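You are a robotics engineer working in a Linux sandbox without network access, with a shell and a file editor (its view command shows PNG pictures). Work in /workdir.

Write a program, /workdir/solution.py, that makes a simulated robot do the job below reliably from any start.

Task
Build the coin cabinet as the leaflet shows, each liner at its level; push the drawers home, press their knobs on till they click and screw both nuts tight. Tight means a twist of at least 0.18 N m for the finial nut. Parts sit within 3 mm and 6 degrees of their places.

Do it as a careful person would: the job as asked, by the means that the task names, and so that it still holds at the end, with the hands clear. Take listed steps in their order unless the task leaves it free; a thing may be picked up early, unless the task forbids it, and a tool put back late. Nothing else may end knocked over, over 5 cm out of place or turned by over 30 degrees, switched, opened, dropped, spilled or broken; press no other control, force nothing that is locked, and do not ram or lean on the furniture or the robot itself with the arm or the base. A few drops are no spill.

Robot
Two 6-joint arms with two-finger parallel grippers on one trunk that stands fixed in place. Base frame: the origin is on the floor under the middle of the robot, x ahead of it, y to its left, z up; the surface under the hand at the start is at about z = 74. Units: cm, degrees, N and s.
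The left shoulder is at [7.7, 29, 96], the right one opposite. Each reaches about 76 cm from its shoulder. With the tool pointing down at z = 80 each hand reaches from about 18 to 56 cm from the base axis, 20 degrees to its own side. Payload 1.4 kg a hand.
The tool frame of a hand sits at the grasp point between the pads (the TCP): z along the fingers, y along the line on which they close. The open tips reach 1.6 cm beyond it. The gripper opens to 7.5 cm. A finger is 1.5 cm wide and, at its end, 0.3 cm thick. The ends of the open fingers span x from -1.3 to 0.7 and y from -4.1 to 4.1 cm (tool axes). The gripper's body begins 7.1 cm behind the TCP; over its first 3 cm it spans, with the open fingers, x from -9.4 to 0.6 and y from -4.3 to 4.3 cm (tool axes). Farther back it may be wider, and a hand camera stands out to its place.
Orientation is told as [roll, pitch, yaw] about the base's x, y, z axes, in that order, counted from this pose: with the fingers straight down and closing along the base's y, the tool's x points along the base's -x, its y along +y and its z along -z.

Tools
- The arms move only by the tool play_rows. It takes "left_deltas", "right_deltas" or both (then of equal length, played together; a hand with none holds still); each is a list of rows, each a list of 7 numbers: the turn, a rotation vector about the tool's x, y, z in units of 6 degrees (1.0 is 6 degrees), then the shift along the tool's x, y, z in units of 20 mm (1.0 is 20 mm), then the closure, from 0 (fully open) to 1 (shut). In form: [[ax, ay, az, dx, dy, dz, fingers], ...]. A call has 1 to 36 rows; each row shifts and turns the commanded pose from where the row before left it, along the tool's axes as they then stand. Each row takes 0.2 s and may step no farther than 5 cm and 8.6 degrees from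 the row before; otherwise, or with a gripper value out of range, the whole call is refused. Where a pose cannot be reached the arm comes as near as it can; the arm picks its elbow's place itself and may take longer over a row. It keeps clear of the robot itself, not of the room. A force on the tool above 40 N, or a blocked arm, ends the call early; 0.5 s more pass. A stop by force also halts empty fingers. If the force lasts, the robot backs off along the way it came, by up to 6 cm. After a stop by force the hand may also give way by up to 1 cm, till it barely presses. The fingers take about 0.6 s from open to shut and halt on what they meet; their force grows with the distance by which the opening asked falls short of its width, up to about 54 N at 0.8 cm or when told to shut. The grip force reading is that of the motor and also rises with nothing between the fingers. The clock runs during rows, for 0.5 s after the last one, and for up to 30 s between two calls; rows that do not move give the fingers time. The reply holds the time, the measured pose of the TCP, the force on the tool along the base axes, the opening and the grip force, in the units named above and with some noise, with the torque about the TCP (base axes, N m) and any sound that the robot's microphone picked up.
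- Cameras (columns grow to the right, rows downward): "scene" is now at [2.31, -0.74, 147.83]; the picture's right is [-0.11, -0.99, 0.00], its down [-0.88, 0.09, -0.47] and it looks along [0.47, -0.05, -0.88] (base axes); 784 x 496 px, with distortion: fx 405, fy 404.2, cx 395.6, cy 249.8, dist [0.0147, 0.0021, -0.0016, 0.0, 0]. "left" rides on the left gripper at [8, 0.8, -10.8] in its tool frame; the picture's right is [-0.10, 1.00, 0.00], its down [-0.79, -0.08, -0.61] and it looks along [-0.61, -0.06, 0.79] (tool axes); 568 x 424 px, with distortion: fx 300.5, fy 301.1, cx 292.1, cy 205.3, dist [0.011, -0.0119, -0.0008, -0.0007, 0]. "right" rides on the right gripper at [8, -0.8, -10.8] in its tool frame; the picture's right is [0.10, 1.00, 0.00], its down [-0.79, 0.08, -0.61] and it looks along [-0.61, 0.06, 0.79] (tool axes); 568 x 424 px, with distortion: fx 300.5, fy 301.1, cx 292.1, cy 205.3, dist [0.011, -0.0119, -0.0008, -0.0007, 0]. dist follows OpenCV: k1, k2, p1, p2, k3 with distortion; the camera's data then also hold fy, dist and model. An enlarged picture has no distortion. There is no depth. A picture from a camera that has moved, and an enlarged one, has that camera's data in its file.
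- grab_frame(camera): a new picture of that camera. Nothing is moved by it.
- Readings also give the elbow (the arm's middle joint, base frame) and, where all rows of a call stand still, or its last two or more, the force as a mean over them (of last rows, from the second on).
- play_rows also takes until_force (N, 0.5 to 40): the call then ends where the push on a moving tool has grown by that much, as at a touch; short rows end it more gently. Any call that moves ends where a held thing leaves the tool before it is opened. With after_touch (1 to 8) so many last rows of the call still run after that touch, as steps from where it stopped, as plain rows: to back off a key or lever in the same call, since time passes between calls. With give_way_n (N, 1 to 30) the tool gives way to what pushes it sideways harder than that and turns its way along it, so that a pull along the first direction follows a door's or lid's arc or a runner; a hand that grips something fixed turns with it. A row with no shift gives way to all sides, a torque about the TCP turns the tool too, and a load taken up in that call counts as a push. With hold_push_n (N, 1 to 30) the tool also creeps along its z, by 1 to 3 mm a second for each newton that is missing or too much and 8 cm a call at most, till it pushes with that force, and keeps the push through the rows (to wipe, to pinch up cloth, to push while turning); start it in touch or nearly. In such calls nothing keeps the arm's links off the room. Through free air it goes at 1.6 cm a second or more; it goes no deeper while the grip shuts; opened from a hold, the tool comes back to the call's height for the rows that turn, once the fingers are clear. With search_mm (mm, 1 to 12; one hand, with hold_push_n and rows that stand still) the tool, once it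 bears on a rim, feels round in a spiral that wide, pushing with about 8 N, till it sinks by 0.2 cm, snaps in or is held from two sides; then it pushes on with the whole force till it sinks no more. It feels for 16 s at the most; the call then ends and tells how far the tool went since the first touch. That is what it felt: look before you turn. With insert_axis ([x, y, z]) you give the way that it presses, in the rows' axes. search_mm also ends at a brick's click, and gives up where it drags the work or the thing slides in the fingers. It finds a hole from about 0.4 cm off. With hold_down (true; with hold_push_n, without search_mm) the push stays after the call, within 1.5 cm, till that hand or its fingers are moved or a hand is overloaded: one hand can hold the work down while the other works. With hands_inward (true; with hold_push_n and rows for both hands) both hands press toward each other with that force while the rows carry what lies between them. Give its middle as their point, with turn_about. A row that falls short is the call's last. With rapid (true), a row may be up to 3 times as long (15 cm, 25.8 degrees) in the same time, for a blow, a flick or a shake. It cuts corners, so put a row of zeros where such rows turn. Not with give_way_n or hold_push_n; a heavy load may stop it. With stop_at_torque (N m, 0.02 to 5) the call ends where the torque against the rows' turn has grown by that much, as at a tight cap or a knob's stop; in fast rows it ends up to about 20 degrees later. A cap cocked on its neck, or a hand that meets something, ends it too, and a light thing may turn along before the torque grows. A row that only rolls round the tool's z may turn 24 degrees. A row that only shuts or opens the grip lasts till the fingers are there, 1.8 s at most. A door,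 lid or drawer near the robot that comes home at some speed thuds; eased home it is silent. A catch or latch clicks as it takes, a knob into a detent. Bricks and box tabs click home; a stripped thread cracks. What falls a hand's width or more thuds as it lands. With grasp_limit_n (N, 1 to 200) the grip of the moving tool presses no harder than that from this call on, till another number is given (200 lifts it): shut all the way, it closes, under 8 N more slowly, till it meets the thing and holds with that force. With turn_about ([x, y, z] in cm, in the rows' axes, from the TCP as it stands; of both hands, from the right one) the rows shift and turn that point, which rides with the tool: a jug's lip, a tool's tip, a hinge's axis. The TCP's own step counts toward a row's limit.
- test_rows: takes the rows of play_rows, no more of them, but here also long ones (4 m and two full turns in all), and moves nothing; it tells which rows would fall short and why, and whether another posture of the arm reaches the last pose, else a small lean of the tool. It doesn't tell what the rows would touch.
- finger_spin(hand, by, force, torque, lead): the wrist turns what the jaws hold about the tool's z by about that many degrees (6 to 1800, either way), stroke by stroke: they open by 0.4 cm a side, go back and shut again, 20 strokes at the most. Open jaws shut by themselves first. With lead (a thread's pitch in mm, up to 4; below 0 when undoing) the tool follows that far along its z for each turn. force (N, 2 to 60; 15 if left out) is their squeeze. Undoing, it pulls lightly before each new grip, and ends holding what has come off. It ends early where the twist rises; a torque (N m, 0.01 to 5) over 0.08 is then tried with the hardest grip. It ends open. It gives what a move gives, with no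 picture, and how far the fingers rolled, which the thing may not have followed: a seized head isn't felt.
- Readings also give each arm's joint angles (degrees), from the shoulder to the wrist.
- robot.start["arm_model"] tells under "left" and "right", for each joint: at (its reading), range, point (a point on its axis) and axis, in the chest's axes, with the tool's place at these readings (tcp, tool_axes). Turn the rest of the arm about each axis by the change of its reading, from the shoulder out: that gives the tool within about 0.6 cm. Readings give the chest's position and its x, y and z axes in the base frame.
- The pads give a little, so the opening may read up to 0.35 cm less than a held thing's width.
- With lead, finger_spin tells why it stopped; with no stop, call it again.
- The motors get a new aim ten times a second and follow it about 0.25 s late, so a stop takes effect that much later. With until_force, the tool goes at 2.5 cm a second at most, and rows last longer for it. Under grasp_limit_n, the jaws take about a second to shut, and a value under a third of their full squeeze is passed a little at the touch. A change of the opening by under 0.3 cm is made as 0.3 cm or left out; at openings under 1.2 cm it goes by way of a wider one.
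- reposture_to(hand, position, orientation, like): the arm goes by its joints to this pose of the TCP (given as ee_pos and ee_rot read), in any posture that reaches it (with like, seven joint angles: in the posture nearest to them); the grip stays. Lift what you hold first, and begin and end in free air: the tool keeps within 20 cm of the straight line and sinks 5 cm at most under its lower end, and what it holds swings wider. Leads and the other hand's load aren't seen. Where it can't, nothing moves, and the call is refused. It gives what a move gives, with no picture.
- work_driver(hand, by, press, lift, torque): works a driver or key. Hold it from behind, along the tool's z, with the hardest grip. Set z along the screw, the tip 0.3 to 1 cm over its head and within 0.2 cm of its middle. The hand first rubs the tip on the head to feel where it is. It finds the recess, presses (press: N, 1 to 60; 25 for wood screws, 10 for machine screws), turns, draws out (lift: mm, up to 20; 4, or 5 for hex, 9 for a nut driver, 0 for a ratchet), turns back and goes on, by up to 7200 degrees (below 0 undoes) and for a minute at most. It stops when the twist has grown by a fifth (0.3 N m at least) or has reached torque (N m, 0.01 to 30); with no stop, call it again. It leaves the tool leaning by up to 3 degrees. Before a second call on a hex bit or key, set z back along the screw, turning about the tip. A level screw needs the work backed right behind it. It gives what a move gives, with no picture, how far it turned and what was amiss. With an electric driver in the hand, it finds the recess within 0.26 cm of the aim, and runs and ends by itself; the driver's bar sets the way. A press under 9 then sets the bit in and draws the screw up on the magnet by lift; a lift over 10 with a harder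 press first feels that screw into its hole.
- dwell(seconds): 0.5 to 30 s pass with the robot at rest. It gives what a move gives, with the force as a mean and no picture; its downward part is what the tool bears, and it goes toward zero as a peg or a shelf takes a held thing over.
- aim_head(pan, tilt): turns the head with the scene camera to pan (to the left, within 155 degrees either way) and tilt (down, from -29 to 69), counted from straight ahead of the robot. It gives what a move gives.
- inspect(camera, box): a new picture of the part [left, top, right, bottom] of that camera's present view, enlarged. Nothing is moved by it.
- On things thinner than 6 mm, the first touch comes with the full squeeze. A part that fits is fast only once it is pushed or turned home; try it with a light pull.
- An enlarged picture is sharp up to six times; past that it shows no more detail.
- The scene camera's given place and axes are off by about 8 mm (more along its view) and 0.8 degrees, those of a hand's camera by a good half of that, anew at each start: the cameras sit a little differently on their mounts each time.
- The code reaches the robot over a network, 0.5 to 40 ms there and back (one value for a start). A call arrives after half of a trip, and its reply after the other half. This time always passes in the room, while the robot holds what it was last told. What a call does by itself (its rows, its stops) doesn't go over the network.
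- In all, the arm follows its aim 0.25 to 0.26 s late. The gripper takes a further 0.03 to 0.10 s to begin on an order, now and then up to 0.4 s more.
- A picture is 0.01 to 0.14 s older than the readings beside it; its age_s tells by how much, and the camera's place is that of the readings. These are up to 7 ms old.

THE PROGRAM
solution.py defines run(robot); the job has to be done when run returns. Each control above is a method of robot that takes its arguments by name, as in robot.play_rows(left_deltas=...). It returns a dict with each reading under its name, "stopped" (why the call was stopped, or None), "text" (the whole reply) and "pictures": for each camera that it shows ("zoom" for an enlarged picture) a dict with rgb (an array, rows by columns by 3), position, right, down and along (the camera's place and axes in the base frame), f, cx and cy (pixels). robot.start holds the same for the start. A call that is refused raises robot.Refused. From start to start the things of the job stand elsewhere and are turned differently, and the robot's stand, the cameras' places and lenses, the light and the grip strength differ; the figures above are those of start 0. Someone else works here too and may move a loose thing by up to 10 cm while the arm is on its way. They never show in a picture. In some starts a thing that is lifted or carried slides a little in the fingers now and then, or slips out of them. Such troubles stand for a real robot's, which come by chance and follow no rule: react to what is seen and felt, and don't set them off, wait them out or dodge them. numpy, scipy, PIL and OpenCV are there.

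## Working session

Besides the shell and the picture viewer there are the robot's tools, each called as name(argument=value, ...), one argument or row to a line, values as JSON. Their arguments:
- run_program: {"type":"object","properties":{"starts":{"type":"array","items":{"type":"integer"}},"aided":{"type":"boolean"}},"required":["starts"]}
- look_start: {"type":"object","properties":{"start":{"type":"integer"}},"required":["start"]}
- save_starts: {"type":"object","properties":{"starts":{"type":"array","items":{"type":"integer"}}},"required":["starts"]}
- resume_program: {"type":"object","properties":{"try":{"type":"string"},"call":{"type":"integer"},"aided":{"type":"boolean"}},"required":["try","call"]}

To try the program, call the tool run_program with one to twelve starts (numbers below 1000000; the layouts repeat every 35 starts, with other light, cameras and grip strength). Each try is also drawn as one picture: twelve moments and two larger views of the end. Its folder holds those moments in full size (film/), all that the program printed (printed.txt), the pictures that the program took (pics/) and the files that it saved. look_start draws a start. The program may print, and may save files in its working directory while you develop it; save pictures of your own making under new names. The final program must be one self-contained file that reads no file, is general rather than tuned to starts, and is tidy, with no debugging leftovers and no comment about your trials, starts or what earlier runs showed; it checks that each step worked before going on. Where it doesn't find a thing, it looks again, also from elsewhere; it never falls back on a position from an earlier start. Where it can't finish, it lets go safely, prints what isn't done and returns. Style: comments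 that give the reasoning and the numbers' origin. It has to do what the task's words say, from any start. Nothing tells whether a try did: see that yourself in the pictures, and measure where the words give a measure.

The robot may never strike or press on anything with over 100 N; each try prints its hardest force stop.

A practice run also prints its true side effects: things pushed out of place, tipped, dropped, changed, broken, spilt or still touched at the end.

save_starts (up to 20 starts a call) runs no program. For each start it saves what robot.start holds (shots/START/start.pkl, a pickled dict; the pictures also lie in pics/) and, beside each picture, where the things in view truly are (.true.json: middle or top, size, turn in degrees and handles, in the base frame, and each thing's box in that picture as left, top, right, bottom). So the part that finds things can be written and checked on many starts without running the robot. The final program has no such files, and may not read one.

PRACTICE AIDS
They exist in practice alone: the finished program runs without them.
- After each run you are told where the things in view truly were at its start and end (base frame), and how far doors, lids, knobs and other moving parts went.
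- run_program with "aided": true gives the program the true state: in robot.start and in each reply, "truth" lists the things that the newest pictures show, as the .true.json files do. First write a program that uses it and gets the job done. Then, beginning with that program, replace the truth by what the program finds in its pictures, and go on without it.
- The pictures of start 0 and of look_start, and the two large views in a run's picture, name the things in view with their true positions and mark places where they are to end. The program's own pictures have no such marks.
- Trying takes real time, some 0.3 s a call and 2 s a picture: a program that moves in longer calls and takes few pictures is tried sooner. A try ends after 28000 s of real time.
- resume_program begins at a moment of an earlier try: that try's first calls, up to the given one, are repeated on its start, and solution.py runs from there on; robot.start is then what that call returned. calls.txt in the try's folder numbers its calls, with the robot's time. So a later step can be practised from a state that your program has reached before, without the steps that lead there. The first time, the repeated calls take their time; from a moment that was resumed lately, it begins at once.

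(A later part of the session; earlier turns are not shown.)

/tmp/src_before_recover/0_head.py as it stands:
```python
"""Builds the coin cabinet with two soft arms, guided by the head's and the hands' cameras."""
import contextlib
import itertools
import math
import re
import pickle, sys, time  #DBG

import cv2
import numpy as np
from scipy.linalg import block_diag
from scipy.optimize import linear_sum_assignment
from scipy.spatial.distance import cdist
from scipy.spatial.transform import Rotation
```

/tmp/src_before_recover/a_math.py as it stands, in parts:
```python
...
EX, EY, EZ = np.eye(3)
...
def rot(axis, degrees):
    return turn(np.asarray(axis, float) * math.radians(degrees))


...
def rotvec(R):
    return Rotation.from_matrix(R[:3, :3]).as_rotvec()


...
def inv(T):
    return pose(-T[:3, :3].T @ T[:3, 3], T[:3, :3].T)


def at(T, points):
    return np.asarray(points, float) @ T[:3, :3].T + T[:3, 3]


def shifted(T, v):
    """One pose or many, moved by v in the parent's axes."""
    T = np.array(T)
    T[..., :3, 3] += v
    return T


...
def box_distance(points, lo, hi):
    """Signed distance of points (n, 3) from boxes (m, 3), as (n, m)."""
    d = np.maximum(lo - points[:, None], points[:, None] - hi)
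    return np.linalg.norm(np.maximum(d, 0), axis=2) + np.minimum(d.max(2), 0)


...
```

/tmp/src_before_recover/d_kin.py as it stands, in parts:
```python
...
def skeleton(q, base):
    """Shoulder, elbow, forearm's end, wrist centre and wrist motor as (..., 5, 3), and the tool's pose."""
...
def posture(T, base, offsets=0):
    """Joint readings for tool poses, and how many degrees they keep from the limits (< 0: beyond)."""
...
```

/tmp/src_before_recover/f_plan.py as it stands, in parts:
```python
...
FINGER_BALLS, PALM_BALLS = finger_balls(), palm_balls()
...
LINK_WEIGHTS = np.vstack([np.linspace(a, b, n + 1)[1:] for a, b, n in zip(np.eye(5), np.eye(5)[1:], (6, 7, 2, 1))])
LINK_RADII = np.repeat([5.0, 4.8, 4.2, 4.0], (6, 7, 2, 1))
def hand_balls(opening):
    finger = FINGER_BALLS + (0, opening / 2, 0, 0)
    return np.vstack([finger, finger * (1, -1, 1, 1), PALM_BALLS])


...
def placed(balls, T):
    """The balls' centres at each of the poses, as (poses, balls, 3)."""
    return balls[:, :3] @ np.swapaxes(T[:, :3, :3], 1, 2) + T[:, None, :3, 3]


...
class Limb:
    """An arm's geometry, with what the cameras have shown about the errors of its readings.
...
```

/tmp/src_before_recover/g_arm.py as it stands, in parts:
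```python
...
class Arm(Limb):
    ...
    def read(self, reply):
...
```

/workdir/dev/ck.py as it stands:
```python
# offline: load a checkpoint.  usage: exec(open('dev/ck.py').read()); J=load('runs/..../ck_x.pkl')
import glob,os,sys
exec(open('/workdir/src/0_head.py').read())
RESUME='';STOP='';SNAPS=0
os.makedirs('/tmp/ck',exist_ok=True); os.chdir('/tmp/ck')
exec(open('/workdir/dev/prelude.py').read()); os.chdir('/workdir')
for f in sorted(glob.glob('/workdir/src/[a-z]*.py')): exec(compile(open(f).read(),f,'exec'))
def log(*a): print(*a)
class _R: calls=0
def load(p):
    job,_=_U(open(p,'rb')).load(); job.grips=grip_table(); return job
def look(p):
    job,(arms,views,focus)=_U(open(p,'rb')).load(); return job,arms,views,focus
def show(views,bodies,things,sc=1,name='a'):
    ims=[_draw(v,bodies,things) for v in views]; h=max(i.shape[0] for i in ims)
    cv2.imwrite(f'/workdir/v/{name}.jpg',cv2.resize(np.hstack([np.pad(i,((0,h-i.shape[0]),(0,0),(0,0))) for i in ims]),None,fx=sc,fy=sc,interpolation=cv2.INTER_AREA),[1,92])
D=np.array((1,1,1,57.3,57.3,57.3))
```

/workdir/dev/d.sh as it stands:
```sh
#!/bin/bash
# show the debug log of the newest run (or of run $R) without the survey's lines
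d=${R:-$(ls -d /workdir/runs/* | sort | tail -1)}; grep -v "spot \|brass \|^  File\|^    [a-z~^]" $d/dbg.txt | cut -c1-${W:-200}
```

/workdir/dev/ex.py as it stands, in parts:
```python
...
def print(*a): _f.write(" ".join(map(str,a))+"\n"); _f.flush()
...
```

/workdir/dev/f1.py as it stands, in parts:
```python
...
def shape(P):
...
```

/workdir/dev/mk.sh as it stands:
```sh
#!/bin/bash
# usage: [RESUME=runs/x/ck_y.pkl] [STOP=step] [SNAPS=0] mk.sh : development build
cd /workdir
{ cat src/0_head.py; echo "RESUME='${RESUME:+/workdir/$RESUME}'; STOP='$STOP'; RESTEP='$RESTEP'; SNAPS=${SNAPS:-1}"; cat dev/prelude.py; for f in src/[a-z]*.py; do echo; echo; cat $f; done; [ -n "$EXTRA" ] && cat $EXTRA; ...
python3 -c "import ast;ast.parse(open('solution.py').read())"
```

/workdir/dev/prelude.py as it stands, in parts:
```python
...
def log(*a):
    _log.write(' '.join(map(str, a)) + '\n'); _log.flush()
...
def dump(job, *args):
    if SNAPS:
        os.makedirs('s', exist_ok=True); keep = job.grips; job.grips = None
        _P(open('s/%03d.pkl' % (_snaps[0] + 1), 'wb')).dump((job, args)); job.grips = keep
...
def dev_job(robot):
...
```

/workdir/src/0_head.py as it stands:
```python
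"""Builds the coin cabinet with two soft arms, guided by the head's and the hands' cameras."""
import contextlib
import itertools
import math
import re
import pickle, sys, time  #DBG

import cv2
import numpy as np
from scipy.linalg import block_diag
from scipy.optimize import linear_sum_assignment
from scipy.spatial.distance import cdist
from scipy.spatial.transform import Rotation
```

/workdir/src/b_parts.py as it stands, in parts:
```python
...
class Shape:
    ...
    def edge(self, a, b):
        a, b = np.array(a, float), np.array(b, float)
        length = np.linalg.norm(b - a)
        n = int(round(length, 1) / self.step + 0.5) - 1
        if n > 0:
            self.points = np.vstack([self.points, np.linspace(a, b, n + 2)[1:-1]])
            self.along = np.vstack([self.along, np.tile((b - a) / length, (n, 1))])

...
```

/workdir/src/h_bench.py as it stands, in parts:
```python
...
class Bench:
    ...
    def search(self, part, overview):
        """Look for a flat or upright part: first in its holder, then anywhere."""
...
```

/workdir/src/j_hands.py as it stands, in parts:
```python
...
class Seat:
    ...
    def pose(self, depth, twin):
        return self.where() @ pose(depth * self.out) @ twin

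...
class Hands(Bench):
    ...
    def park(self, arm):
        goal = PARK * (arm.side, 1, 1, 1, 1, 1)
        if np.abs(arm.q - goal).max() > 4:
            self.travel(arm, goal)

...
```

View /workdir/runs/040_start1/film/09_562s.png

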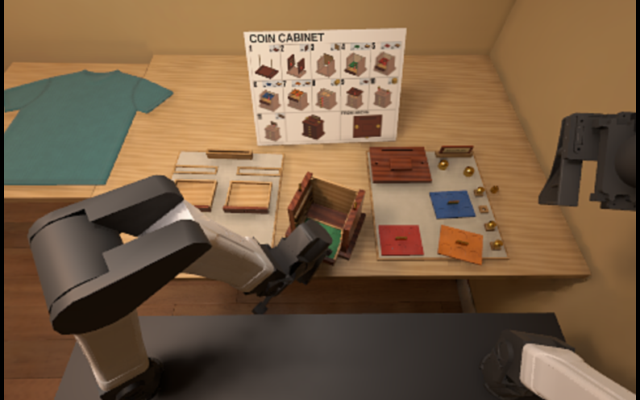

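```bash
cd /workdir; for s in 2 3; do grep -n -B3 "would meet" runs/040_start$s/dbg.txt | cut -c1-190 | head -24; done
```

```text
387-=== CHECKPOINT drawer 1 call 344 real 394 t 417.4
388-TAKE drawer 1 left score -5.5 tcp [9.33 0.07 2.24] z [ 0.   -0.26 -0.97] x [ 0.    0.97 -0.26] to [21.52 17.79 74.  ] 0
389-travel right 2 legs to [ 25.44 -33.28 113.7 ] [-10. -30.  95.  80.   0.   0.] lag [-1.41 -0.1   0.09  0.21  0.77 -1.24]
390:      REPLY play_rows None {'left hand out of reach, approached as far as the arm can': "row 11 (row 11: the arm would meet the robot's body; short by 0.7 cm and 8.0 degrees)"}
391-travel left 3 legs to [19.83 34.57 87.56] [ 14.   5. 145.  36. -13. 101.] lag [-16.99  14.88   5.02 -20.    -7.9  122.02]
392- look #30 c349 True [0.72, 0.68, 0.71] left [ 0.15  0.14 -0.01  0.35 -0.25  0.38] 
393-      drawer 1 [ 0.12  0.04  0.03  0.44 -0.05  0.11] 0.56/189 0.85/235 | 58 91 55 100 93 78 88
394:      REPLY play_rows None {'left hand out of reach, approached as far as the arm can': "row 1 (row 1: the arm would meet the robot's body; short by 0.4 cm and 2.0 degrees)"}
395:      REPLY play_rows None {'left hand out of reach, approached as far as the arm can': "row 2 (row 2: the arm would meet the robot's body; short by 0.6 cm and 5.0 degrees)"}
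396:      REPLY play_rows None {'left hand out of reach, approached as far as the arm can': "row 2 (row 2: the arm would meet the robot's body; short by 0.5 cm and 5.0 degrees)"}
397- look #31 c354 True [0.71, 0.72, 0.71] left [ 0.01  0.   -0.   -0.03  0.    0.03] 
398-      drawer 1 [ 0.01 -0.01  0.02  0.12  0.2   0.03] 0.54/186 0.85/235 | 57 87 54 100 87 78 94
399:      REPLY play_rows None {'left hand out of reach, approached as far as the arm can': "row 2 (row 2: the arm would meet the robot's body; short by 0.4 cm and 5.0 degrees)"}
400:      REPLY play_rows None {'left hand out of reach, approached as far as the arm can': "row 2 (row 2: the arm would meet the robot's body; short by 0.5 cm and 5.0 degrees)"}
401:      REPLY play_rows None {'left hand out of reach, approached as far as the arm can': "row 2 (row 2: the arm would meet the robot's body; short by 0.7 cm and 5.0 degrees)"}
402- look #32 c359 True [0.72, 0.72, 0.72] left [-0.01 -0.01 -0.   -0.06  0.03 -0.02] 
403-      drawer 1 [-0.02 -0.01  0.02 -0.01  0.02  0.02] 0.51/175 0.85/235 | 58 86 54 100 91 79 89
404:      REPLY play_rows None {'left hand out of reach, approached as far as the arm can': "row 2 (row 2: the arm would meet the robot's body; short by 0.5 cm and 5.0 degrees)"}
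405:      REPLY play_rows None {'left hand out of reach, approached as far as the arm can': "row 2 (row 2: the arm would meet the robot's body; short by 0.2 cm and 5.0 degrees)"}
406:      REPLY play_rows None {'left hand out of reach, approached as far as the arm can': "row 2 (row 2: the arm would meet the robot's body; short by 0.6 cm and 5.0 degrees)"}
407:      REPLY play_rows None {'left hand out of reach, approached as far as the arm can': "row 1 (row 1: the arm would meet the robot's body; short by 0.4 cm and 2.0 degrees)"}
408:      REPLY play_rows None {'left hand out of reach, approached as far as the arm can': "row 2 (row 2: the arm would meet the robot's body; short by 0.3 cm and 5.0 degrees)"}
409:      REPLY play_rows None {'left hand out of reach, approached as far as the arm can': "row 2 (row 2: the arm would meet the robot's body; short by 0.5 cm and 5.0 degrees)"}
410:      REPLY play_rows None {'left hand out of reach, approached as far as the arm can': "row 2 (row 2: the arm would meet the robot's body; short by 0.5 cm and 5.0 degrees)"}
425-push home 4.672081730648614
426-GRIP left -0.45967395646109716 [-1.7  -0.    0.57] z [ 0.71  0.   -0.71] x [-0.71  0.   -0.71]
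427-travel right 2 legs to [ 23.46 -34.03 112.84] [-10. -30.  95.  80.   0.   0.] lag [ 1.03 -0.67  0.91 -0.16 -0.91  1.01]
428:      REPLY play_rows None {'left hand out of reach, approached as far as the arm can': "row 15 (row 15: the arm would meet the robot's body; short by 0.2 cm and 6.0 degrees)"}
--
432-      left side [-0.07  0.23 -0.02 -0.31 -0.3   2.23] 0.99/134 0.84/416 
433-      right side [-0.01  0.    0.    0.09 -0.23 -0.12] 0.00/0 0.93/292 
434-      drawer 1 [-0.02  0.01  0.09  0.21 -0.51  0.02] 0.89/138 0.92/219 | 81 97 85 98 100 89 87
435:      REPLY play_rows None {'left hand out of reach, approached as far as the arm can': "row 2 (row 2: the arm would meet the robot's body; short by 0.4 cm and 4.0 degrees)"}
436:      REPLY play_rows None {'left hand out of reach, approached as far as the arm can': "row 2 (row 2: the arm would meet the robot's body; short by 0.4 cm and 4.0 degrees)"}
437:      REPLY play_rows None {'left hand out of reach, approached as far as the arm can': "row 2 (row 2: the arm would meet the robot's body; short by 0.4 cm and 4.0 degrees)"}
--
1194- at grip, miss [-0.02 -0.02  0.07 -0.18 -0.03  0.1 ] opening 2.60
1195- closed 1.64
1196-PUT knob 1 right [26.69 -2.46 74.9 ] 0
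1197:      REPLY play_rows None {'right hand out of reach, approached as far as the arm can': "row 15 (row 15: the arm would meet the robot's body; short by 0.3 cm and 2.0 degrees)"}
```

```bash
cd /workdir; cat > dev/x4.py <<'E'
def run(robot):
    job, _ = dev_job(robot)
    rng = np.random.default_rng(1)
    job.trays
    job.park(job.right)
    arm = job.left
    out = []
    t0 = time.time()
    for it in range(420):
        # a reachable pose well in front, then straight back toward the body
        while True:
            R = rot(EZ, rng.uniform(-100, 60)) @ rot(EY, 90 + rng.uniform(10, 110)) @ rot(EZ, rng.uniform(-120, 120))
            p = np.array([42, rng.uniform(-10, 50), rng.uniform(75.5, 95)])
            A = pose(p, R)
            way = [shifted(A, -d * EX) for d in np.arange(0, 34, 1.0)]
            q, slack = posture(np.array(way), arm.base)
            n = (slack > 2).argmin() if (slack <= 2).any() else len(way)
            if n > 14: break
        way = way[:n]
        start = skeleton(arm.aim, arm.base)[1]
        # through the joints to the first pose
        mids = [skeleton(arm.aim + (q[0] - arm.aim) * s, arm.base)[1] for s in (0.25, 0.5, 0.75)]
        way = way[-33:]
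        T = [start] + mids + way
        steps = [inv(a) @ b for a, b in zip(T, T[1:])]
        rows = [[float(v) for v in (*np.degrees(rotvec(D)) / 6, *D[:3, 3] / 2, 0.6)] for D in steps]
        try:
            r = robot.test_rows(left_deltas=rows)
        except robot.Refused as e:
            log('refused', e); continue
        if it < 12: log(r['text'], list(r))
        out.append((np.array(T[1:]), r['text']))
    log(time.time() - t0)
    pickle.dump(out, open('probe.pkl', 'wb'))
E
EXTRA=dev/x4.py dev/mk.sh
```

```text
(no output)
```

run_program(
  starts=[0],
)

```text
start 0: the program ran to its end; ended at 9 s after 421 calls; force stops 0; side effects: none; picture: runs/041_start0/film.png
truly, at the start (base frame, cm): cabinet plinth middle [51.1, -2.7, 82.0], turned -92.0 degrees; cabinet side middle [52.9, 35.8, 80.8], turned 179.0 degrees; cabinet side middle [52.6, 17.8, 80.8], turned 179.0 degrees; cabinet back middle [58.2, 26.8, 80.5], turned -91.0 degrees; coin drawer middle [31.9, 34.6, 75.9], turned -91.0 degrees; dime liner middle [42.1, -19.7, 75.7], turned -90.0 degrees; coin drawer middle [31.7, 19.6, 75.9], turned -91.0 degrees; cent liner middle [28.6, -13.6, 75.7], turned -116.0 degrees; coin drawer middle [44.3, 34.5, 75.9], turned -91.0 degrees; nickel liner middle [42.1, -32.7, 75.7], turned -90.0 degrees; coin drawer middle [44.1, 19.5, 75.9], turned -91.0 degrees; quarter liner middle [31.3, -32.7, 75.7], turned -90.0 degrees; cabinet top middle [54.3, -22.3, 76.8], turned -90.0 degrees; name board middle [58.7, -39.0, 76.8], turned -90.0 degrees; drawer knob middle [30.6, -45.1, 75.7], turned -134.0 degrees; drawer knob middle [34.7, -42.7, 76.1], turned -90.0 degrees
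truly, at the end (base frame, cm): cabinet plinth middle [51.1, -2.7, 82.0], turned -92.0 degrees; cabinet side middle [52.9, 35.8, 80.8], turned 179.0 degrees; cabinet side middle [52.6, 17.8, 80.8], turned 179.0 degrees; cabinet back middle [58.2, 26.8, 80.5], turned -91.0 degrees; coin drawer middle [31.9, 34.6, 75.9], turned -91.0 degrees; dime liner middle [42.1, -19.7, 75.7], turned -90.0 degrees; coin drawer middle [31.7, 19.6, 75.9], turned -91.0 degrees; cent liner middle [28.6, -13.6, 75.7], turned -116.0 degrees; coin drawer middle [44.3, 34.5, 75.9], turned -91.0 degrees; nickel liner middle [42.1, -32.7, 75.7], turned -90.0 degrees; coin drawer middle [44.1, 19.5, 75.9], turned -91.0 degrees; quarter liner middle [31.3, -32.7, 75.7], turned -90.0 degrees; cabinet top middle [54.3, -22.3, 76.8], turned -90.0 degrees; name board middle [58.7, -39.0, 76.8], turned -90.0 degrees; drawer knob middle [30.6, -45.1, 75.7], turned -134.0 degrees; drawer knob middle [34.7, -42.7, 76.1], turned -90.0 degrees
```

```bash
cd /workdir; W=600 dev/d.sh | head -50
```

```text
travel right 1 legs to [ 24.09 -33.26 112.4 ] [-10. -30.  95.  80.   0.   0.] lag [ 0.41  0.06  0.13 -0.69 -0.34  0.5 ]
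every row is in reach ['stopped', 'text', 'every row is in reach', 'pictures']
left hand would fall short: row 27, 28, 29, 30, 31, 32, 33, 34, 35, 36 (row 27: the arm would meet the robot's body; short by 1.2 cm and 0.0 degrees; no clear posture reaches the last pose from here) ['stopped', 'text', 'left hand would fall short', 'pictures']
left hand would fall short: row 22, 23, 24, 25, 26, 27, 28, 29, 30, 31, 32, 33, 34, 35, 36 (row 22: the arm would meet the robot's body; short by 0.6 cm and 0.0 degrees; no clear posture reaches the last pose from here) ['stopped', 'text', 'left hand would fall short', 'pictures']
left hand would fall short: row 17, 18, 19, 20, 21, 22, 23, 24, 25, 26, 27, 28, 29, 30, 31 (row 17: the arm would meet the robot's body; short by 1.3 cm and 0.0 degrees; no clear posture reaches the last pose from here) ['stopped', 'text', 'left hand would fall short', 'pictures']
every row is in reach ['stopped', 'text', 'every row is in reach', 'pictures']
left hand would fall short: row 36 (row 36: the arm would meet the robot's body; short by 0.9 cm and 0.0 degrees; no clear posture reaches the last pose from here; it does with the tool turned by [-2.0, 14.0, -4.0] degrees about the base axes) ['stopped', 'text', 'left hand would fall short', 'pictures']
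left hand would fall short: row 23, 24, 25, 26, 27, 28, 29, 30, 31, 32, 33, 34, 35, 36 (row 23: the arm would meet the robot's body; short by 0.9 cm and 0.0 degrees; no clear posture reaches the last pose from here) ['stopped', 'text', 'left hand would fall short', 'pictures']
every row is in reach ['stopped', 'text', 'every row is in reach', 'pictures']
left hand would fall short: row 28, 29, 30, 31, 32, 33, 34, 35, 36 (row 28: the arm would meet the robot's body; short by 1.0 cm and 0.0 degrees; no clear posture reaches the last pose from here) ['stopped', 'text', 'left hand would fall short', 'pictures']
left hand would fall short: row 15, 16, 17, 18, 19 (row 15: the arm would meet the robot's body; short by 0.8 cm and 0.0 degrees; no clear posture reaches the last pose from here) ['stopped', 'text', 'left hand would fall short', 'pictures']
left hand would fall short: row 28, 29, 30, 31 (row 28: the arm would meet the robot's body; short by 1.2 cm and 0.0 degrees; no clear posture reaches the last pose from here) ['stopped', 'text', 'left hand would fall short', 'pictures']
every row is in reach ['stopped', 'text', 'every row is in reach', 'pictures']
66.71160125732422
```

```bash
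cd /workdir; cat > dev/pb.py <<'E'
exec(open('/workdir/dev/ck.py').read())
out=pickle.load(open('runs/041_start0/probe.pkl','rb'))
L=Limb(1)
good=[];edge=[]
from collections import Counter
why=Counter()
for T,text in out:
    m=re.search(r'\(row (\d+): ([^;]*); short by ([\d.]+) cm and ([\d.]+)',text)
    if not m: good+=list(T[4:]); continue
    k=int(m[1])-1; why[m[2]]+=1
    if k<5: why['early']+=1; continue
    good+=list(T[4:k])
    if 'body' in m[2]: edge.append((T[k-1],T[k],float(m[3])))
print(why,len(good),len(edge))
pickle.dump((good,edge),open('v/body.pkl','wb'))
hb=hand_balls(3.0)
def cloud(T):
    q=posture(T,L.base)[0]; j,_=skeleton(q,L.base)
    return np.vstack([at(T,hb[:,:3]),LINK_WEIGHTS@j]),np.r_[hb[:,3],LINK_RADII]
nF=2*len(FINGER_BALLS)
for A,B,s in edge[:70]:
    c,r=cloud(B); d=box_distance(c,np.array([[-25,-42,84.]]),np.array([[15.6,42,90.2]]))[:,0]-r
    d[len(hb):len(hb)+7]=99
    k=d.argmin(); kk=(c[:len(hb),0]-r[:len(hb)]).argmin()
    print('%.1f'%d[k], 'link%d'%(k-len(hb)) if k>=len(hb) else hb[k], c[k], '| rear',hb[kk],c[kk],s)
E
python3 dev/pb.py
```

```text
Counter({"the arm would meet the robot's body": 327}) 8763 327
-3.8 [  9.   -0.8 -12.1   2.1] [ 9.51 23.51 88.51] | rear [  9.   -0.8 -12.1   2.1] [ 9.51 23.51 88.51] 1.2
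-3.0 [  9.    0.8 -12.1   2.1] [14.7  28.17 89.04] | rear [  9.    0.8 -12.1   2.1] [14.7  28.17 89.04] 0.6
-2.0 link14 [17.67 10.05 90.93] | rear [  9.   -0.8 -12.1   2.1] [14.37  4.97 78.12] 1.3
-1.0 [ 0.49 -1.66  1.45  0.16] [ 8.14 -1.24 89.4 ] | rear [  9.   -0.8 -12.1   2.1] [ 1.58  9.22 99.61] 0.9
1.4 [ 0.2   3.6  -7.5   1.25] [18.24 38.33 86.65] | rear [ 0.2   3.6  -7.5   1.25] [18.24 38.33 86.65] 0.9
-0.6 [ 0.2  -3.6  -7.5   1.25] [16.21  8.66 89.01] | rear [  9.   -0.8 -12.1   2.1] [ 7.99 12.66 93.8 ] 1.0
-1.2 link14 [ 18.03 -10.2   91.92] | rear [  9.    0.8 -12.1   2.1] [ 17.15 -15.36  78.76] 0.8
0.4 [ 0.32 -1.88 -0.93  0.38] [15.92 28.02 90.91] | rear [ -4.4   0.  -14.5   3.1] [  9.79  22.85 102.98] 1.2
-1.7 [  6.6   0.  -12.3   1.9] [15.52 42.19 89.27] | rear [  9.   -0.8 -12.1   2.1] [13.76 43.23 87.77] 0.9
0.9 [ 0.73 -3.79 -5.45  0.2 ] [16.73 10.63 89.92] | rear [  9.   -0.8 -12.1   2.1] [15.72 19.25 96.72] 0.6
-0.6 [ 0.78 -3.95 -6.25  0.2 ] [15.17 30.67 89.82] | rear [  9.   -0.8 -12.1   2.1] [14.51 38.49 96.89] 0.8
-0.4 [ 0.61 -2.94 -3.28  0.2 ] [15.39 -2.57 89.48] | rear [  9.   -0.8 -12.1   2.1] [ 7.98  5.99 94.43] 1.2
-0.6 [  9.    0.8 -12.1   2.1] [17.11 24.27 83.67] | rear [  9.   -0.8 -12.1   2.1] [16.58 23.25 82.56] 0.5
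1.9 [ 0.68 -3.58 -4.69  0.2 ] [17.64 29.97 90.86] | rear [  9.   -0.8 -12.1   2.1] [19.02 37.19 99.67] 0.8
-1.4 [  9.   -0.8 -12.1   2.1] [16.28 11.8  86.14] | rear [  9.   -0.8 -12.1   2.1] [16.28 11.8  86.14] 0.6
-0.9 link14 [14.62 45.33 90.23] | rear [ -4.4   0.  -14.5   3.1] [15.8  45.75 88.49] 1.0
-0.4 [ 0.49 -1.66  1.45  0.16] [15.33 39.68 85.56] | rear [  9.    0.8 -12.1   2.1] [  9.74  37.37 100.58] 1.1
-0.4 [  9.    0.8 -12.1   2.1] [17.27 26.54 85.26] | rear [  9.    0.8 -12.1   2.1] [17.27 26.54 85.26] 0.7
-0.6 [  9.   -0.8 -12.1   2.1] [16.26  3.23 82.68] | rear [  9.   -0.8 -12.1   2.1] [16.26  3.23 82.68] 0.9
1.7 [ 0.32 -1.88 -0.93  0.38] [16.95 26.33 91.75] | rear [ -4.4   0.  -14.5   3.1] [  9.98  23.71 104.19] 0.5
-2.4 [  9.    0.8 -12.1   2.1] [15.34 27.81 89.65] | rear [  9.    0.8 -12.1   2.1] [15.34 27.81 89.65] 1.2
-0.9 [-9.17 -3.95 -6.25  0.2 ] [14.93 26.45 89.47] | rear [-8.5  -3.6  -7.5   1.25] [15.38 26.69 90.84] 1.0
-2.2 [  9.   -0.8 -12.1   2.1] [ 9.05 15.45 90.07] | rear [  9.    0.8 -12.1   2.1] [ 8.84 16.98 90.48] 0.7
1.8 [ 0.2  -3.6  -7.5   1.25] [17.53 43.72 82.45] | rear [  9.   -0.8 -12.1   2.1] [13.88 52.06 87.31] 1.1
-2.7 [  9.    0.8 -12.1   2.1] [ 9.83 32.6  89.55] | rear [  9.    0.8 -12.1   2.1] [ 9.83 32.6  89.55] 1.3
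-1.3 [ 0.2   3.6  -7.5   1.25] [15.17 40.95 90.12] | rear [  9.    0.8 -12.1   2.1] [ 7.41 37.48 95.96] 0.9
1.0 [-0.14 -2.49 -3.97  0.99] [16.91 43.45 87.74] | rear [  9.   -0.8 -12.1   2.1] [10.38 53.91 88.44] 1.1
0.1 [ 0.27 -1.95 -1.46  0.45] [16.05 29.81 90.42] | rear [  9.   -0.8 -12.1   2.1] [ 14.    38.3  101.12] 0.8
-1.3 [  9.   -0.8 -12.1   2.1] [14.68 31.61 90.98] | rear [  9.   -0.8 -12.1   2.1] [14.68 31.61 90.98] 1.1
-2.5 [  4.4   0.  -12.3   1.9] [14.28 39.57 89.62] | rear [  9.    0.8 -12.1   2.1] [ 9.79 40.18 90.76] 1.1
-1.3 [  9.   -0.8 -12.1   2.1] [14.48 15.59 90.99] | rear [  9.   -0.8 -12.1   2.1] [14.48 15.59 90.99] 1.1
-1.6 [  9.    0.8 -12.1   2.1] [ 16.09 -12.3   86.07] | rear [  9.    0.8 -12.1   2.1] [ 16.09 -12.3   86.07] 1.3
-3.0 [  9.    0.8 -12.1   2.1] [ 9.24 -4.53 89.28] | rear [  9.    0.8 -12.1   2.1] [ 9.24 -4.53 89.28] 0.9
0.4 [-8.5  -3.6  -7.5   1.25] [17.26  4.13 87.57] | rear [-8.5  -3.6  -7.5   1.25] [17.26  4.13 87.57] 1.3
-0.3 [0.49 1.66 1.45 0.16] [14.96 37.17 90.11] | rear [-8.5   3.6  -7.5   1.25] [ 7.9  43.38 98.84] 0.7
-0.2 [ 0.78  3.95 -6.25  0.2 ] [15.6  10.13 89.91] | rear [  9.    0.8 -12.1   2.1] [ 6.89  8.48 95.67] 0.5
0.7 [  9.   -0.8 -12.1   2.1] [17.14 13.45 92.53] | rear [  9.   -0.8 -12.1   2.1] [17.14 13.45 92.53] 0.6
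-1.2 [  9.    0.8 -12.1   2.1] [16.45 13.36 85.13] | rear [  9.    0.8 -12.1   2.1] [16.45 13.36 85.13] 1.3
-0.7 [ 0.65  3.28 -3.97  0.2 ] [15.11 14.13 89.25] | rear [  9.    0.8 -12.1   2.1] [ 7.99  8.69 97.12] 1.2
0.5 [  6.6   0.  -12.3   1.9] [17.74 12.82 82.8 ] | rear [  9.   -0.8 -12.1   2.1] [16.3  13.88 81.  ] 0.5
0.6 [ 0.2  -3.6  -7.5   1.25] [17.47  3.8  88.58] | rear [  9.   -0.8 -12.1   2.1] [13.16 11.84 93.4 ] 1.0
-0.3 [  9.   -0.8 -12.1   2.1] [17.44 28.03 83.81] | rear [  9.   -0.8 -12.1   2.1] [17.44 28.03 83.81] 1.3
-0.3 [  9.    0.8 -12.1   2.1] [17.37 27.96 86.17] | rear [  9.    0.8 -12.1   2.1] [17.37 27.96 86.17] 0.5
1.2 [  9.   -0.8 -12.1   2.1] [12.93 30.92 93.53] | rear [  9.    0.8 -12.1   2.1] [12.69 32.47 93.85] 0.7
0.4 [-8.5  -3.6  -7.5   1.25] [ 17.03 -10.12  83.27] | rear [-8.5  -3.6  -7.5   1.25] [ 17.03 -10.12  83.27] 1.3
-1.2 [  9.    0.8 -12.1   2.1] [16.5  38.2  85.75] | rear [  9.    0.8 -12.1   2.1] [16.5  38.2  85.75] 1.4
-1.8 [-0.76 -1.66  1.45  0.16] [13.9  30.81 88.53] | rear [  9.   -0.8 -12.1   2.1] [ 11.97  39.7  102.56] 1.3
1.3 [  9.   -0.8 -12.1   2.1] [10.37 34.53 93.61] | rear [  9.    0.8 -12.1   2.1] [10.13 35.97 94.26] 0.6
-0.9 [-0.76  1.66  1.45  0.16] [14.74 25.65 89.42] | rear [  9.    0.8 -12.1   2.1] [  8.02  18.95 103.19] 0.5
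-0.2 link12 [19.97 43.56 86.67] | rear [  9.    0.8 -12.1   2.1] [19.92 34.26 77.43] 0.7
-1.4 [ 0.1  -2.18 -2.63  0.68] [14.8  10.31 89.5 ] | rear [ -4.4   0.  -14.5   3.1] [  9.05  12.34 100.84] 1.2
1.3 [ 0.68 -3.58 -4.69  0.2 ] [17.14 13.7  90.1 ] | rear [  9.   -0.8 -12.1   2.1] [18.   22.19 97.78] 0.7
1.5 [ 0.65  3.28 -3.97  0.2 ] [17.27 16.19 90.28] | rear [  9.    0.8 -12.1   2.1] [16.49  7.23 98.1 ] 0.5
0.1 [-8.5  -3.6  -7.5   1.25] [16.93 -7.81 89.59] | rear [-8.5  -3.6  -7.5   1.25] [16.93 -7.81 89.59] 0.7
1.5 [ 0.49 -1.66  1.45  0.16] [17.3  28.72 88.39] | rear [  9.   -0.8 -12.1   2.1] [ 10.43  31.75 102.54] 1.3
-3.0 [  9.   -0.8 -12.1   2.1] [ 7.74  4.13 89.26] | rear [  9.   -0.8 -12.1   2.1] [ 7.74  4.13 89.26] 1.3
1.1 [-7.05  3.6  -7.5   1.25] [17.75 42.91 88.68] | rear [-8.5   3.6  -7.5   1.25] [16.96 44.13 88.7 ] 0.7
1.8 [-8.5  -3.6  -7.5   1.25] [18.66 15.54 89.75] | rear [-8.5  -3.6  -7.5   1.25] [18.66 15.54 89.75] 0.4
1.7 [-0.76 -1.66  1.45  0.16] [10.52 18.64 92.02] | rear [  9.   -0.8 -12.1   2.1] [  2.31  19.06 106.58] 0.6
0.5 [ 0.2  -3.6  -7.5   1.25] [17.37 36.42 89.96] | rear [  9.   -0.8 -12.1   2.1] [14.98 45.86 93.35] 0.5
0.1 [ 0.2  -3.6  -7.5   1.25] [16.98 39.71 87.83] | rear [  9.   -0.8 -12.1   2.1] [ 9.6  45.18 92.53] 0.7
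-0.3 [ 0.2   3.6  -7.5   1.25] [16.54 15.35 89.7 ] | rear [  9.    0.8 -12.1   2.1] [ 8.78 10.15 94.07] 0.5
-0.5 [  9.    0.8 -12.1   2.1] [11.13 34.22 91.77] | rear [  9.    0.8 -12.1   2.1] [11.13 34.22 91.77] 0.4
-0.2 [0.43 1.74 0.43 0.24] [15.61 27.18 90.18] | rear [  9.   -0.8 -12.1   2.1] [ 4.3  37.07 93.54] 1.0
0.3 [ 0.65 -3.28 -3.97  0.2 ] [16.13 17.48 90.18] | rear [  9.   -0.8 -12.1   2.1] [14.96 28.28 95.09] 0.5
-1.0 [  9.    0.8 -12.1   2.1] [ 16.67 -11.1   84.21] | rear [  9.    0.8 -12.1   2.1] [ 16.67 -11.1   84.21] 1.0
1.5 [0.49 1.66 1.45 0.16] [17.29  8.73 85.66] | rear [  9.    0.8 -12.1   2.1] [ 15.13   5.73 101.25] 0.5
-0.6 [  9.    0.8 -12.1   2.1] [17.13 36.1  84.05] | rear [ -4.4   0.  -14.5   3.1] [16.19 46.24 93.11] 1.1
0.4 [ 0.2   3.6  -7.5   1.25] [17.21 22.66 89.41] | rear [  9.    0.8 -12.1   2.1] [11.13 15.92 94.31] 0.6
1.0 [ 0.73  3.79 -5.45  0.2 ] [16.82 36.59 89.56] | rear [  9.    0.8 -12.1   2.1] [14.77 29.49 97.74] 1.0
```

```bash
cd /workdir; cat > dev/pb2.py <<'E'
exec(open('/workdir/dev/ck.py').read())
from scipy.optimize import minimize
good,edge=pickle.load(open('v/body.pkl','rb'))
L=Limb(1); hb=hand_balls(3.0)
def cloud(T):
    T=np.array(T); q=posture(T,L.base)[0]; j,_=skeleton(q,L.base)
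    return np.hstack([placed(hb,T),LINK_WEIGHTS@j])
r=np.r_[hb[:,3],LINK_RADII]
A=cloud([e[0] for e in edge]); B=cloud([e[1] for e in edge])
nF=2*len(FINGER_BALLS); P=PALM_BALLS
grp=np.r_[[0]*nF,[1 if b[2]==-7.5 else 2 if b[0]==-4.4 else 3 if b[0]==-8.2 else 4 if b[0]<3 else 5 if b[0]<5 else 6 if b[0]<7 else 7 for b in P],[8]*9,[9]*4,[10]*2,[11]]
grp[:nF][hb[:nF,2]<-3]=12
names='tips rail motor m2 stem0 stem4 stem6 cam upper fore wrist wmotor fingerbase'.split()
use=grp!=8
def dist(C,p):
    lo=np.array([[-25,-p[3],p[1]],[0.5,24.5,90]]); hi=np.array([[p[0],p[3],p[2]],[p[4],35.5,100]])
    d=box_distance(C[:,use].reshape(-1,3),lo,hi).min(1).reshape(len(C),-1)-r[use]-p[5:][grp[use]]
    return d
p0=np.r_[15.6,84,90.2,42,10,np.zeros(13)]
def loss(p):
    a=dist(A,p).min(1); b=dist(B,p).min(1)
    return (np.logaddexp(0,-a/0.15)+np.logaddexp(0,b/0.15)).mean()+0.002*((p-p0)**2).sum()
res=minimize(loss,p0,method='Powell',options=dict(maxiter=6,xtol=0.02,ftol=1e-3)); p=res.x
print(res.fun,p[:5],dict(zip(names,p[5:].round(1))))
a=dist(A,p); b=dist(B,p)
print(np.percentile(a.min(1),[1,5,25,50,75,95]),np.percentile(b.min(1),[5,25,50,75,95,99,100]))
for g in range(13):
    m=grp[use][b.argmin(1)]==g
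    if m.any(): print(names[g],m.sum(),np.percentile(a.min(1)[m],[0,10,50]),np.percentile(b.min(1)[m],[50,90,100]))
for i in np.argsort(-b.min(1))[:12]:
    k=b[i].argmin(); print('%.1f'%b[i,k],names[grp[use][k]],B[i][use][k],edge[i][2],posture(edge[i][1],L.base)[0].round())
E
time python3 dev/pb2.py
```

```text
2.7948598147725283 [16.03 80.52 86.38 43.42 11.13] {'tips': np.float64(1.3), 'rail': np.float64(0.5), 'motor': np.float64(-1.4), 'm2': np.float64(0.0), 'stem0': np.float64(-1.5), 'stem4': np.float64(-0.7), 'stem6': np.float64(-0.8), 'cam': np.float64(-1.2), 'upper': np.float64(0.0), 'fore': np.float64(-0.3), 'wrist': np.float64(-1.2), 'wmotor': np.float64(0.0), 'fingerbase': np.float64(1.2)}
[-1.56 -1.03 -0.19  0.45  0.96  1.76] [-1.77 -0.95 -0.39  0.13  0.95  2.    4.57]
tips 70 [-2.06 -0.95  0.39] [-0.33  0.56  4.57]
rail 38 [-1.28 -0.66  0.52] [-0.37  0.62  0.95]
motor 1 [-0.09 -0.09 -0.09] [-0.09 -0.09 -0.09]
stem4 3 [-1.03 -0.71  0.58] [-0.42  0.01  0.12]
stem6 5 [-1.46 -0.98  0.64] [-0.07  0.66  0.93]
cam 98 [-1.94 -0.78  0.45] [-0.44  0.53  1.65]
fore 5 [0.08 0.11 0.24] [-0.52 -0.03  0.12]
wrist 6 [-0.83 -0.4   0.51] [-0.39  0.03  0.22]
fingerbase 101 [-1.43 -0.78  0.45] [-0.35  0.62  3.27]
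4.6 tips [ 8.35  4.68 92.45] 0.5 [-78.  -6. 118.  62.   7. -91.]
3.3 fingerbase [15.79 35.72 96.31] 0.8 [ 40.  -4. 133.  78. -37.  18.]
2.4 tips [16.76 29.35 90.17] 0.5 [  1. -20. 136.  69.   6. -13.]
2.0 fingerbase [15.13 22.3  99.87] 0.6 [-24. -28. 136.  70.  -3.  -1.]
1.9 tips [13.42  5.19 89.78] 0.6 [-97.  20. 108.  79.  50. -73.]
1.6 cam [ 12.06  34.87 102.34] 1.0 [ 49.  13. 134.  75. -60.  19.]
1.5 tips [ 8.14 -1.24 89.4 ] 0.9 [-97.  13. 107.  53.  28. -16.]
1.5 fingerbase [14.03 35.41 95.93] 1.1 [ 47. -14. 140.  68. -31.  -4.]
1.4 cam [ 9.08 38.78 88.62] 0.7 [ 55. -53. 169.   7. -12.  19.]
1.3 fingerbase [13.08 37.39 96.44] 0.5 [ 70. -22. 142.  65. -41.  -6.]
1.3 fingerbase [ 13.83  30.8  100.22] 0.4 [ 17. -24. 135.  77.   0. -52.]
1.3 cam [13.3  28.99 95.96] 0.7 [ 22. -13. 147.  38.  -9. -17.]
real	1m2.292s
user	0m44.937s
sys	0m10.913s
```

```bash
cd /workdir; cat > dev/pb3.py <<'E'
exec(open('/workdir/dev/ck.py').read())
from scipy.optimize import least_squares
good,edge=pickle.load(open('v/body.pkl','rb'))
L=Limb(1)
T=np.array([shifted(e[1],e[2]*EX) for e in edge]); q=posture(T,L.base)[0]; j,_=skeleton(q,L.base); links=(LINK_WEIGHTS@j)[:,9:]
S0=np.array([(-0.3,1.7,0.8,1.5),(-2,2,-2,2.5),(-0.5,3,-5.5,2.5),(-7.5,3,-6.5,2.5),(-4.4,0,-12,3.5),(8,0,-11.5,2.5),(3.5,0,-12,2.5)])
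def dist(p,T=T,links=links):
    S=p[9:].reshape(-1,4); S=np.vstack([S,S*(1,-1,1,1)])
    C=np.hstack([placed(S,T),links]); r=np.r_[S[:,3],[p[6]]*4,[p[7]]*2,p[8]]
    lo=np.array([[-25,-p[3],p[1]]]); hi=np.array([[p[0],p[3],p[2]]])
    d=box_distance(C.reshape(-1,3),lo,hi).min(1).reshape(len(C),-1)-r
    col=np.hypot(np.maximum(np.hypot(C[...,0]-6,C[...,1]-30)-p[4],0),np.maximum(C[...,2]-p[5],0))-r
    return np.stack([d,col],2)
p0=np.r_[15.6,81,87,43,5,99,4.5,3.5,4,S0.ravel()]
f=lambda p: np.r_[dist(p).min((1,2)),0.15*(p-p0)]
res=least_squares(f,p0,loss='soft_l1',f_scale=0.2); p=res.x
print(p[:9]); print(p[9:].reshape(-1,4)); d=dist(p); e=d.min((1,2)); print(np.percentile(e,[0,1,5,25,50,75,95,99,100]))
for i in np.argsort(-np.abs(e))[:16]:
    k,b=np.unravel_index(d[i].argmin(),d[i].shape); print('%.1f'%e[i],k,b,T[i][:3,3],edge[i][2],q[i].round())
E
time python3 dev/pb3.py
```

```text
[ 15.64  80.04  85.51  42.65   5.42 100.76   5.     3.6    3.94]
[[  0.01   3.62   1.77   1.54]
 [ -1.13   3.37  -2.03   2.95]
 [ -0.62   5.08  -5.55   2.51]
 [ -7.21   4.11  -6.6    3.63]
 [ -4.48   0.13 -11.81   3.06]
 [  8.38   0.   -12.02   2.38]
 [  3.56   0.61 -13.71   0.67]]
[-2.38 -1.73 -0.9  -0.22 -0.01  0.23  0.89  1.91  4.93]
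4.9 0 0 [ 9.5   3.29 94.11] 0.5 [-77.  -6. 118.  62.   6. -90.]
-2.4 5 1 [14.8  13.37 88.32] 0.8 [-64. -68. 170.  27.  -2.  14.]
-2.2 5 1 [18.5  26.06 77.42] 0.5 [-17.   7. 153.  24.   1.  -2.]
-2.2 12 1 [21.   20.17 92.09] 1.0 [ 21.  15. 142.  74. -73.  72.]
2.1 5 1 [25.   29.89 94.55] 1.0 [ 47.  14. 133.  73. -61.  16.]
2.0 5 1 [19.8  29.35 94.21] 0.8 [ 39.  -3. 132.  77. -37.  17.]
2.0 5 1 [16.6  24.65 93.47] 0.6 [-23. -27. 135.  70.  -3.  -0.]
-1.8 12 1 [17.1  18.09 91.83] 1.1 [-93. -38. 154.  49.  39.  18.]
1.6 5 1 [20.1  31.18 92.37] 1.1 [ 45. -13. 138.  66. -31.  -7.]
1.6 0 1 [14.7  27.78 94.13] 0.7 [-11. -23. 134.  78.   1. -11.]
1.6 7 0 [13.6   5.79 91.92] 0.6 [-96.  19. 109.  77.  50. -71.]
-1.5 12 1 [19.8  36.22 78.55] 0.8 [  8.   0. 157.  19.  12.  10.]
-1.5 12 1 [21.3  25.97 80.58] 1.3 [ 26.  16. 148.  31. -42.  15.]
-1.5 19 1 [22.6  23.75 90.43] 0.6 [-11. -81. 168.  41. -22.  53.]
-1.4 12 1 [22.4  25.24 89.31] 0.4 [-30. -76. 168.  38.   7.  25.]
1.4 7 0 [ 9.9  -1.12 91.48] 0.9 [-96.  13. 108.  52.  28. -15.]
real	0m2.968s
user	0m4.615s
sys	0m0.092s
```

```bash
cd /workdir; grep -h "out of reach" runs/0*/dbg.txt | grep -v "robot's body" | cut -c1-220 | head -5; R=runs/040_start2 W=200 dev/d.sh | grep -v "^travel\|   step\|^ closed\|REPLY" | sed -n '/CHECKPOINT liner 2/,$p' | head -30; sed -n '/CHECKPOINT liner 2/,$p' runs/040_start2/dbg.txt | grep "spot" | head -24
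```

```text
      REPLY play_rows None {'left hand out of reach, approached as far as the arm can': 'row 19 (row 19: joint 6 at its end (1 is at the shoulder); short by 0.2 cm and 3.0 degrees)'}
      REPLY play_rows None {'left hand out of reach, approached as far as the arm can': 'row 1 (row 1: joint 6 at its end (1 is at the shoulder); short by 0.6 cm and 6.0 degrees)'}
      REPLY play_rows None {'left hand out of reach, approached as far as the arm can': 'row 1 (row 1: joint 6 at its end (1 is at the shoulder); short by 0.2 cm and 6.0 degrees)'}
      REPLY play_rows None {'left hand out of reach, approached as far as the arm can': 'row 1 (row 1: joint 6 at its end (1 is at the shoulder); short by 0.6 cm and 5.0 degrees)'}
      REPLY play_rows None {'left hand out of reach, approached as far as the arm can': 'row 1 (row 1: joint 6 at its end (1 is at the shoulder); short by 0.3 cm and 6.0 degrees)'}
=== CHECKPOINT liner 2 call 485 real 529 t 585.5
TAKE red liner left score -0.3 tcp [0.   0.18 2.6 ] z [ 0.   -0.5  -0.87] x [ 0.   -0.87  0.5 ] to [23.32 49.38 75.29] 1
 look #43 c489 False [0.41, 0.34, 0.46] left [ 0.24 -0.14 -0.26 -0.33 -0.7   0.  ] 
      red liner [ 0.62  0.29  0.01  0.16  0.01 -6.34] 0.20/56 0.22/51 | 99 95 92
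TROUBLE liner 2 the red liner is not where it was 
TAKE red liner left score -0.3 tcp [0.   0.18 2.6 ] z [ 0.   -0.5  -0.87] x [ 0.   -0.87  0.5 ] to [23.23 49.48 75.24] 0
 look #44 c511 False [0.38, 0.41, 0.51] left [ 0.05 -0.08 -0.08 -0.16 -0.3  -0.12] 
      red liner [ 0.35  0.68 -0.01 -0.05 -0.02 -6.19] 0.33/95 0.27/62 | 76 95 95
TROUBLE liner 2 the red liner is not where it was 
TAKE red liner left score -0.3 tcp [0.   0.18 2.6 ] z [ 0.   -0.5  -0.87] x [ 0.   -0.87  0.5 ] to [23.24 49.49 75.23] 0
 look #45 c533 False [0.39, 0.41, 0.5] left [ 0.07 -0.11 -0.12 -0.22 -0.34 -0.05] 
      red liner [ 0.37  0.63 -0.   -0.11  0.01 -5.81] 0.33/95 0.24/56 | 77 95 93
TROUBLE liner 2 the red liner is not where it was 
TAKE red liner left score -0.3 tcp [0.   0.18 2.6 ] z [ 0.   -0.5  -0.87] x [ 0.   -0.87  0.5 ] to [23.24 49.5  75.22] 0
 look #46 c555 False [0.5, 0.41, 0.5] left [ 0.08 -0.09 -0.09 -0.16 -0.34 -0.06] 
      red liner [ 0.33  0.67 -0.01 -0.04 -0.02 -6.14] 0.33/89 0.24/57 | 75 93 94
TROUBLE liner 2 the red liner is not where it was 
TAKE red liner left score -0.3 tcp [0.   0.18 2.6 ] z [ 0.   -0.5  -0.87] x [ 0.   -0.87  0.5 ] to [23.24 49.51 75.21] 0
 look #47 c577 False [0.39, 0.42, 0.52] left [ 0.08 -0.13 -0.11 -0.27 -0.34 -0.02] 
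      red liner [ 0.03  0.6  -0.    0.09 -0.05 -6.26] 0.33/98 0.23/54 | 80 96 93
TROUBLE liner 2 the red liner is not where it was 
=== CHECKPOINT end call 577 real 598 t 667.9
tray off [ 0.08  0.07 -0.05 -0.24  0.14 -0.07]
tray off [ 0.22 -0.22 -0.12 -0.64  0.36  0.27]
   spot blue liner [ 32.84 -17.75  74.82] 0 0.96 869 False
   spot orange liner [ 22.03 -17.73  74.83] 0 0.92 364 False
   spot top [45.17 -7.37 75.46] 0 0.94 690 False
   spot plinth [40.64 13.69 73.95] -9 0.86 2201 False
   spot drawer 2 [18.29 49.47 74.93] 0 0.97 492 False
   spot drawer 3 [30.75 34.51 74.73] 0 0.99 754 False
   spot drawer 4 [30.81 49.63 74.64] 0 0.99 849 False
   spot board [ 49.43 -24.08  74.75] 0 0.98 247 False
   spot nut 1 [ 42.73 -26.79  74.76] 0 0.98 52 False
   spot nut 2 [ 42.74 -18.17  74.79] 11 0.96 53 False
   spot knob 1 [ 35.48 -34.64  74.87] -50 0.92 94 False
   spot knob 2 [ 34.66 -26.69  75.63] 116 0.98 104 False
   spot knob 3 [ 30.61 -27.77  75.53] -7 0.92 67 False
   spot knob 4 [ 20.19 -27.74  75.56] -2 0.91 43 False
   spot blue liner [ 32.84 -17.75  74.83] 0 0.96 869 False
   spot orange liner [ 22.03 -17.73  74.83] 0 0.93 369 False
   spot top [45.16 -7.37 75.48] 0 0.94 689 False
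   spot plinth [40.63 13.69 73.94] -9 0.87 2214 False
   spot drawer 2 [18.29 49.49 74.91] 0 0.98 493 False
   spot drawer 3 [30.75 34.51 74.73] 0 0.99 752 False
   spot drawer 4 [30.81 49.63 74.64] 0 0.99 848 False
   spot board [ 49.43 -24.08  74.75] 0 0.98 249 False
   spot nut 1 [ 42.72 -26.79  74.76] 0 0.98 49 False
   spot nut 2 [ 42.75 -18.17  74.77] 11 0.96 53 False
```

```bash
cd /workdir; cat dev/sh.py; ls runs/040_start2/pics | tail -30 | head -8; R=runs/040_start2 python3 dev/sh.py 43; python3 - <<'E'
import cv2,glob
f=sorted(glob.glob('/workdir/runs/040_start2/pics/*scene.png'))[-1]; print(f)
a=cv2.imread('/workdir/v/a.jpg'); b=cv2.imread(f)
import numpy as np
w=max(a.shape[1],b.shape[1])
cv2.imwrite('/workdir/v/a.jpg',np.vstack([np.pad(i,((0,0),(0,w-i.shape[1]),(0,0))) for i in (a,b)]))
E
```

```text
#!/usr/bin/env python3
# usage: sh.py [-s scale] [-r run] n1 n2 ... : stack look snapshots into v/a.jpg
import sys,glob,cv2,numpy as np
a=sys.argv[1:]; sc=0.7; d=sorted(glob.glob('/workdir/runs/*'))[-1]
while a[0][0]=='-':
    if a[0]=='-s': sc=float(a[1])
    else: d=glob.glob('/workdir/runs/'+a[1])[0]
    a=a[2:]
I=[cv2.imread(f'{d}/s/{int(n):03d}.jpg') for n in a]; rows=[[]]
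for i in I:
    if rows[-1] and sum(x.shape[1] for x in rows[-1])+i.shape[1]>1950: rows.append([])
    rows[-1].append(i)
rows=[np.hstack([np.pad(i,((0,max(x.shape[0] for x in r)-i.shape[0]),(0,0),(0,0))) for i in r]) for r in rows]
w=max(r.shape[1] for r in rows)
cv2.imwrite('/workdir/v/a.jpg',cv2.resize(np.vstack([np.pad(r,((0,0),(0,w-r.shape[1]),(0,0))) for r in rows]),None,fx=sc,fy=sc,interpolation=cv2.INTER_AREA),[1,92])
606_scene.json
606_scene.png
607_zoom.json
607_zoom.png
608_zoom.json
608_zoom.png
609_zoom.json
609_zoom.png
/workdir/runs/040_start2/pics/606_scene.png[ WARN:0@0.028] global loadsave.cpp:275 findDecoder imread_('/workdir/runs/041_start0/s/043.jpg'): can't open/read file: check file path/integrity
Traceback (most recent call last):
  File "/workdir/dev/sh.py", line 13, in <module>
    rows=[np.hstack([np.pad(i,((0,max(x.shape[0] for x in r)-i.shape[0]),(0,0),(0,0))) for i in r]) for r in rows]
                                  ~~~^^^^^^^^^^^^^^^^^^^^^^^
  File "/workdir/dev/sh.py", line 13, in <genexpr>
    rows=[np.hstack([np.pad(i,((0,max(x.shape[0] for x in r)-i.shape[0]),(0,0),(0,0))) for i in r]) for r in rows]
                                      ^^^^^^^
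AttributeError: 'NoneType' object has no attribute 'shape'
```

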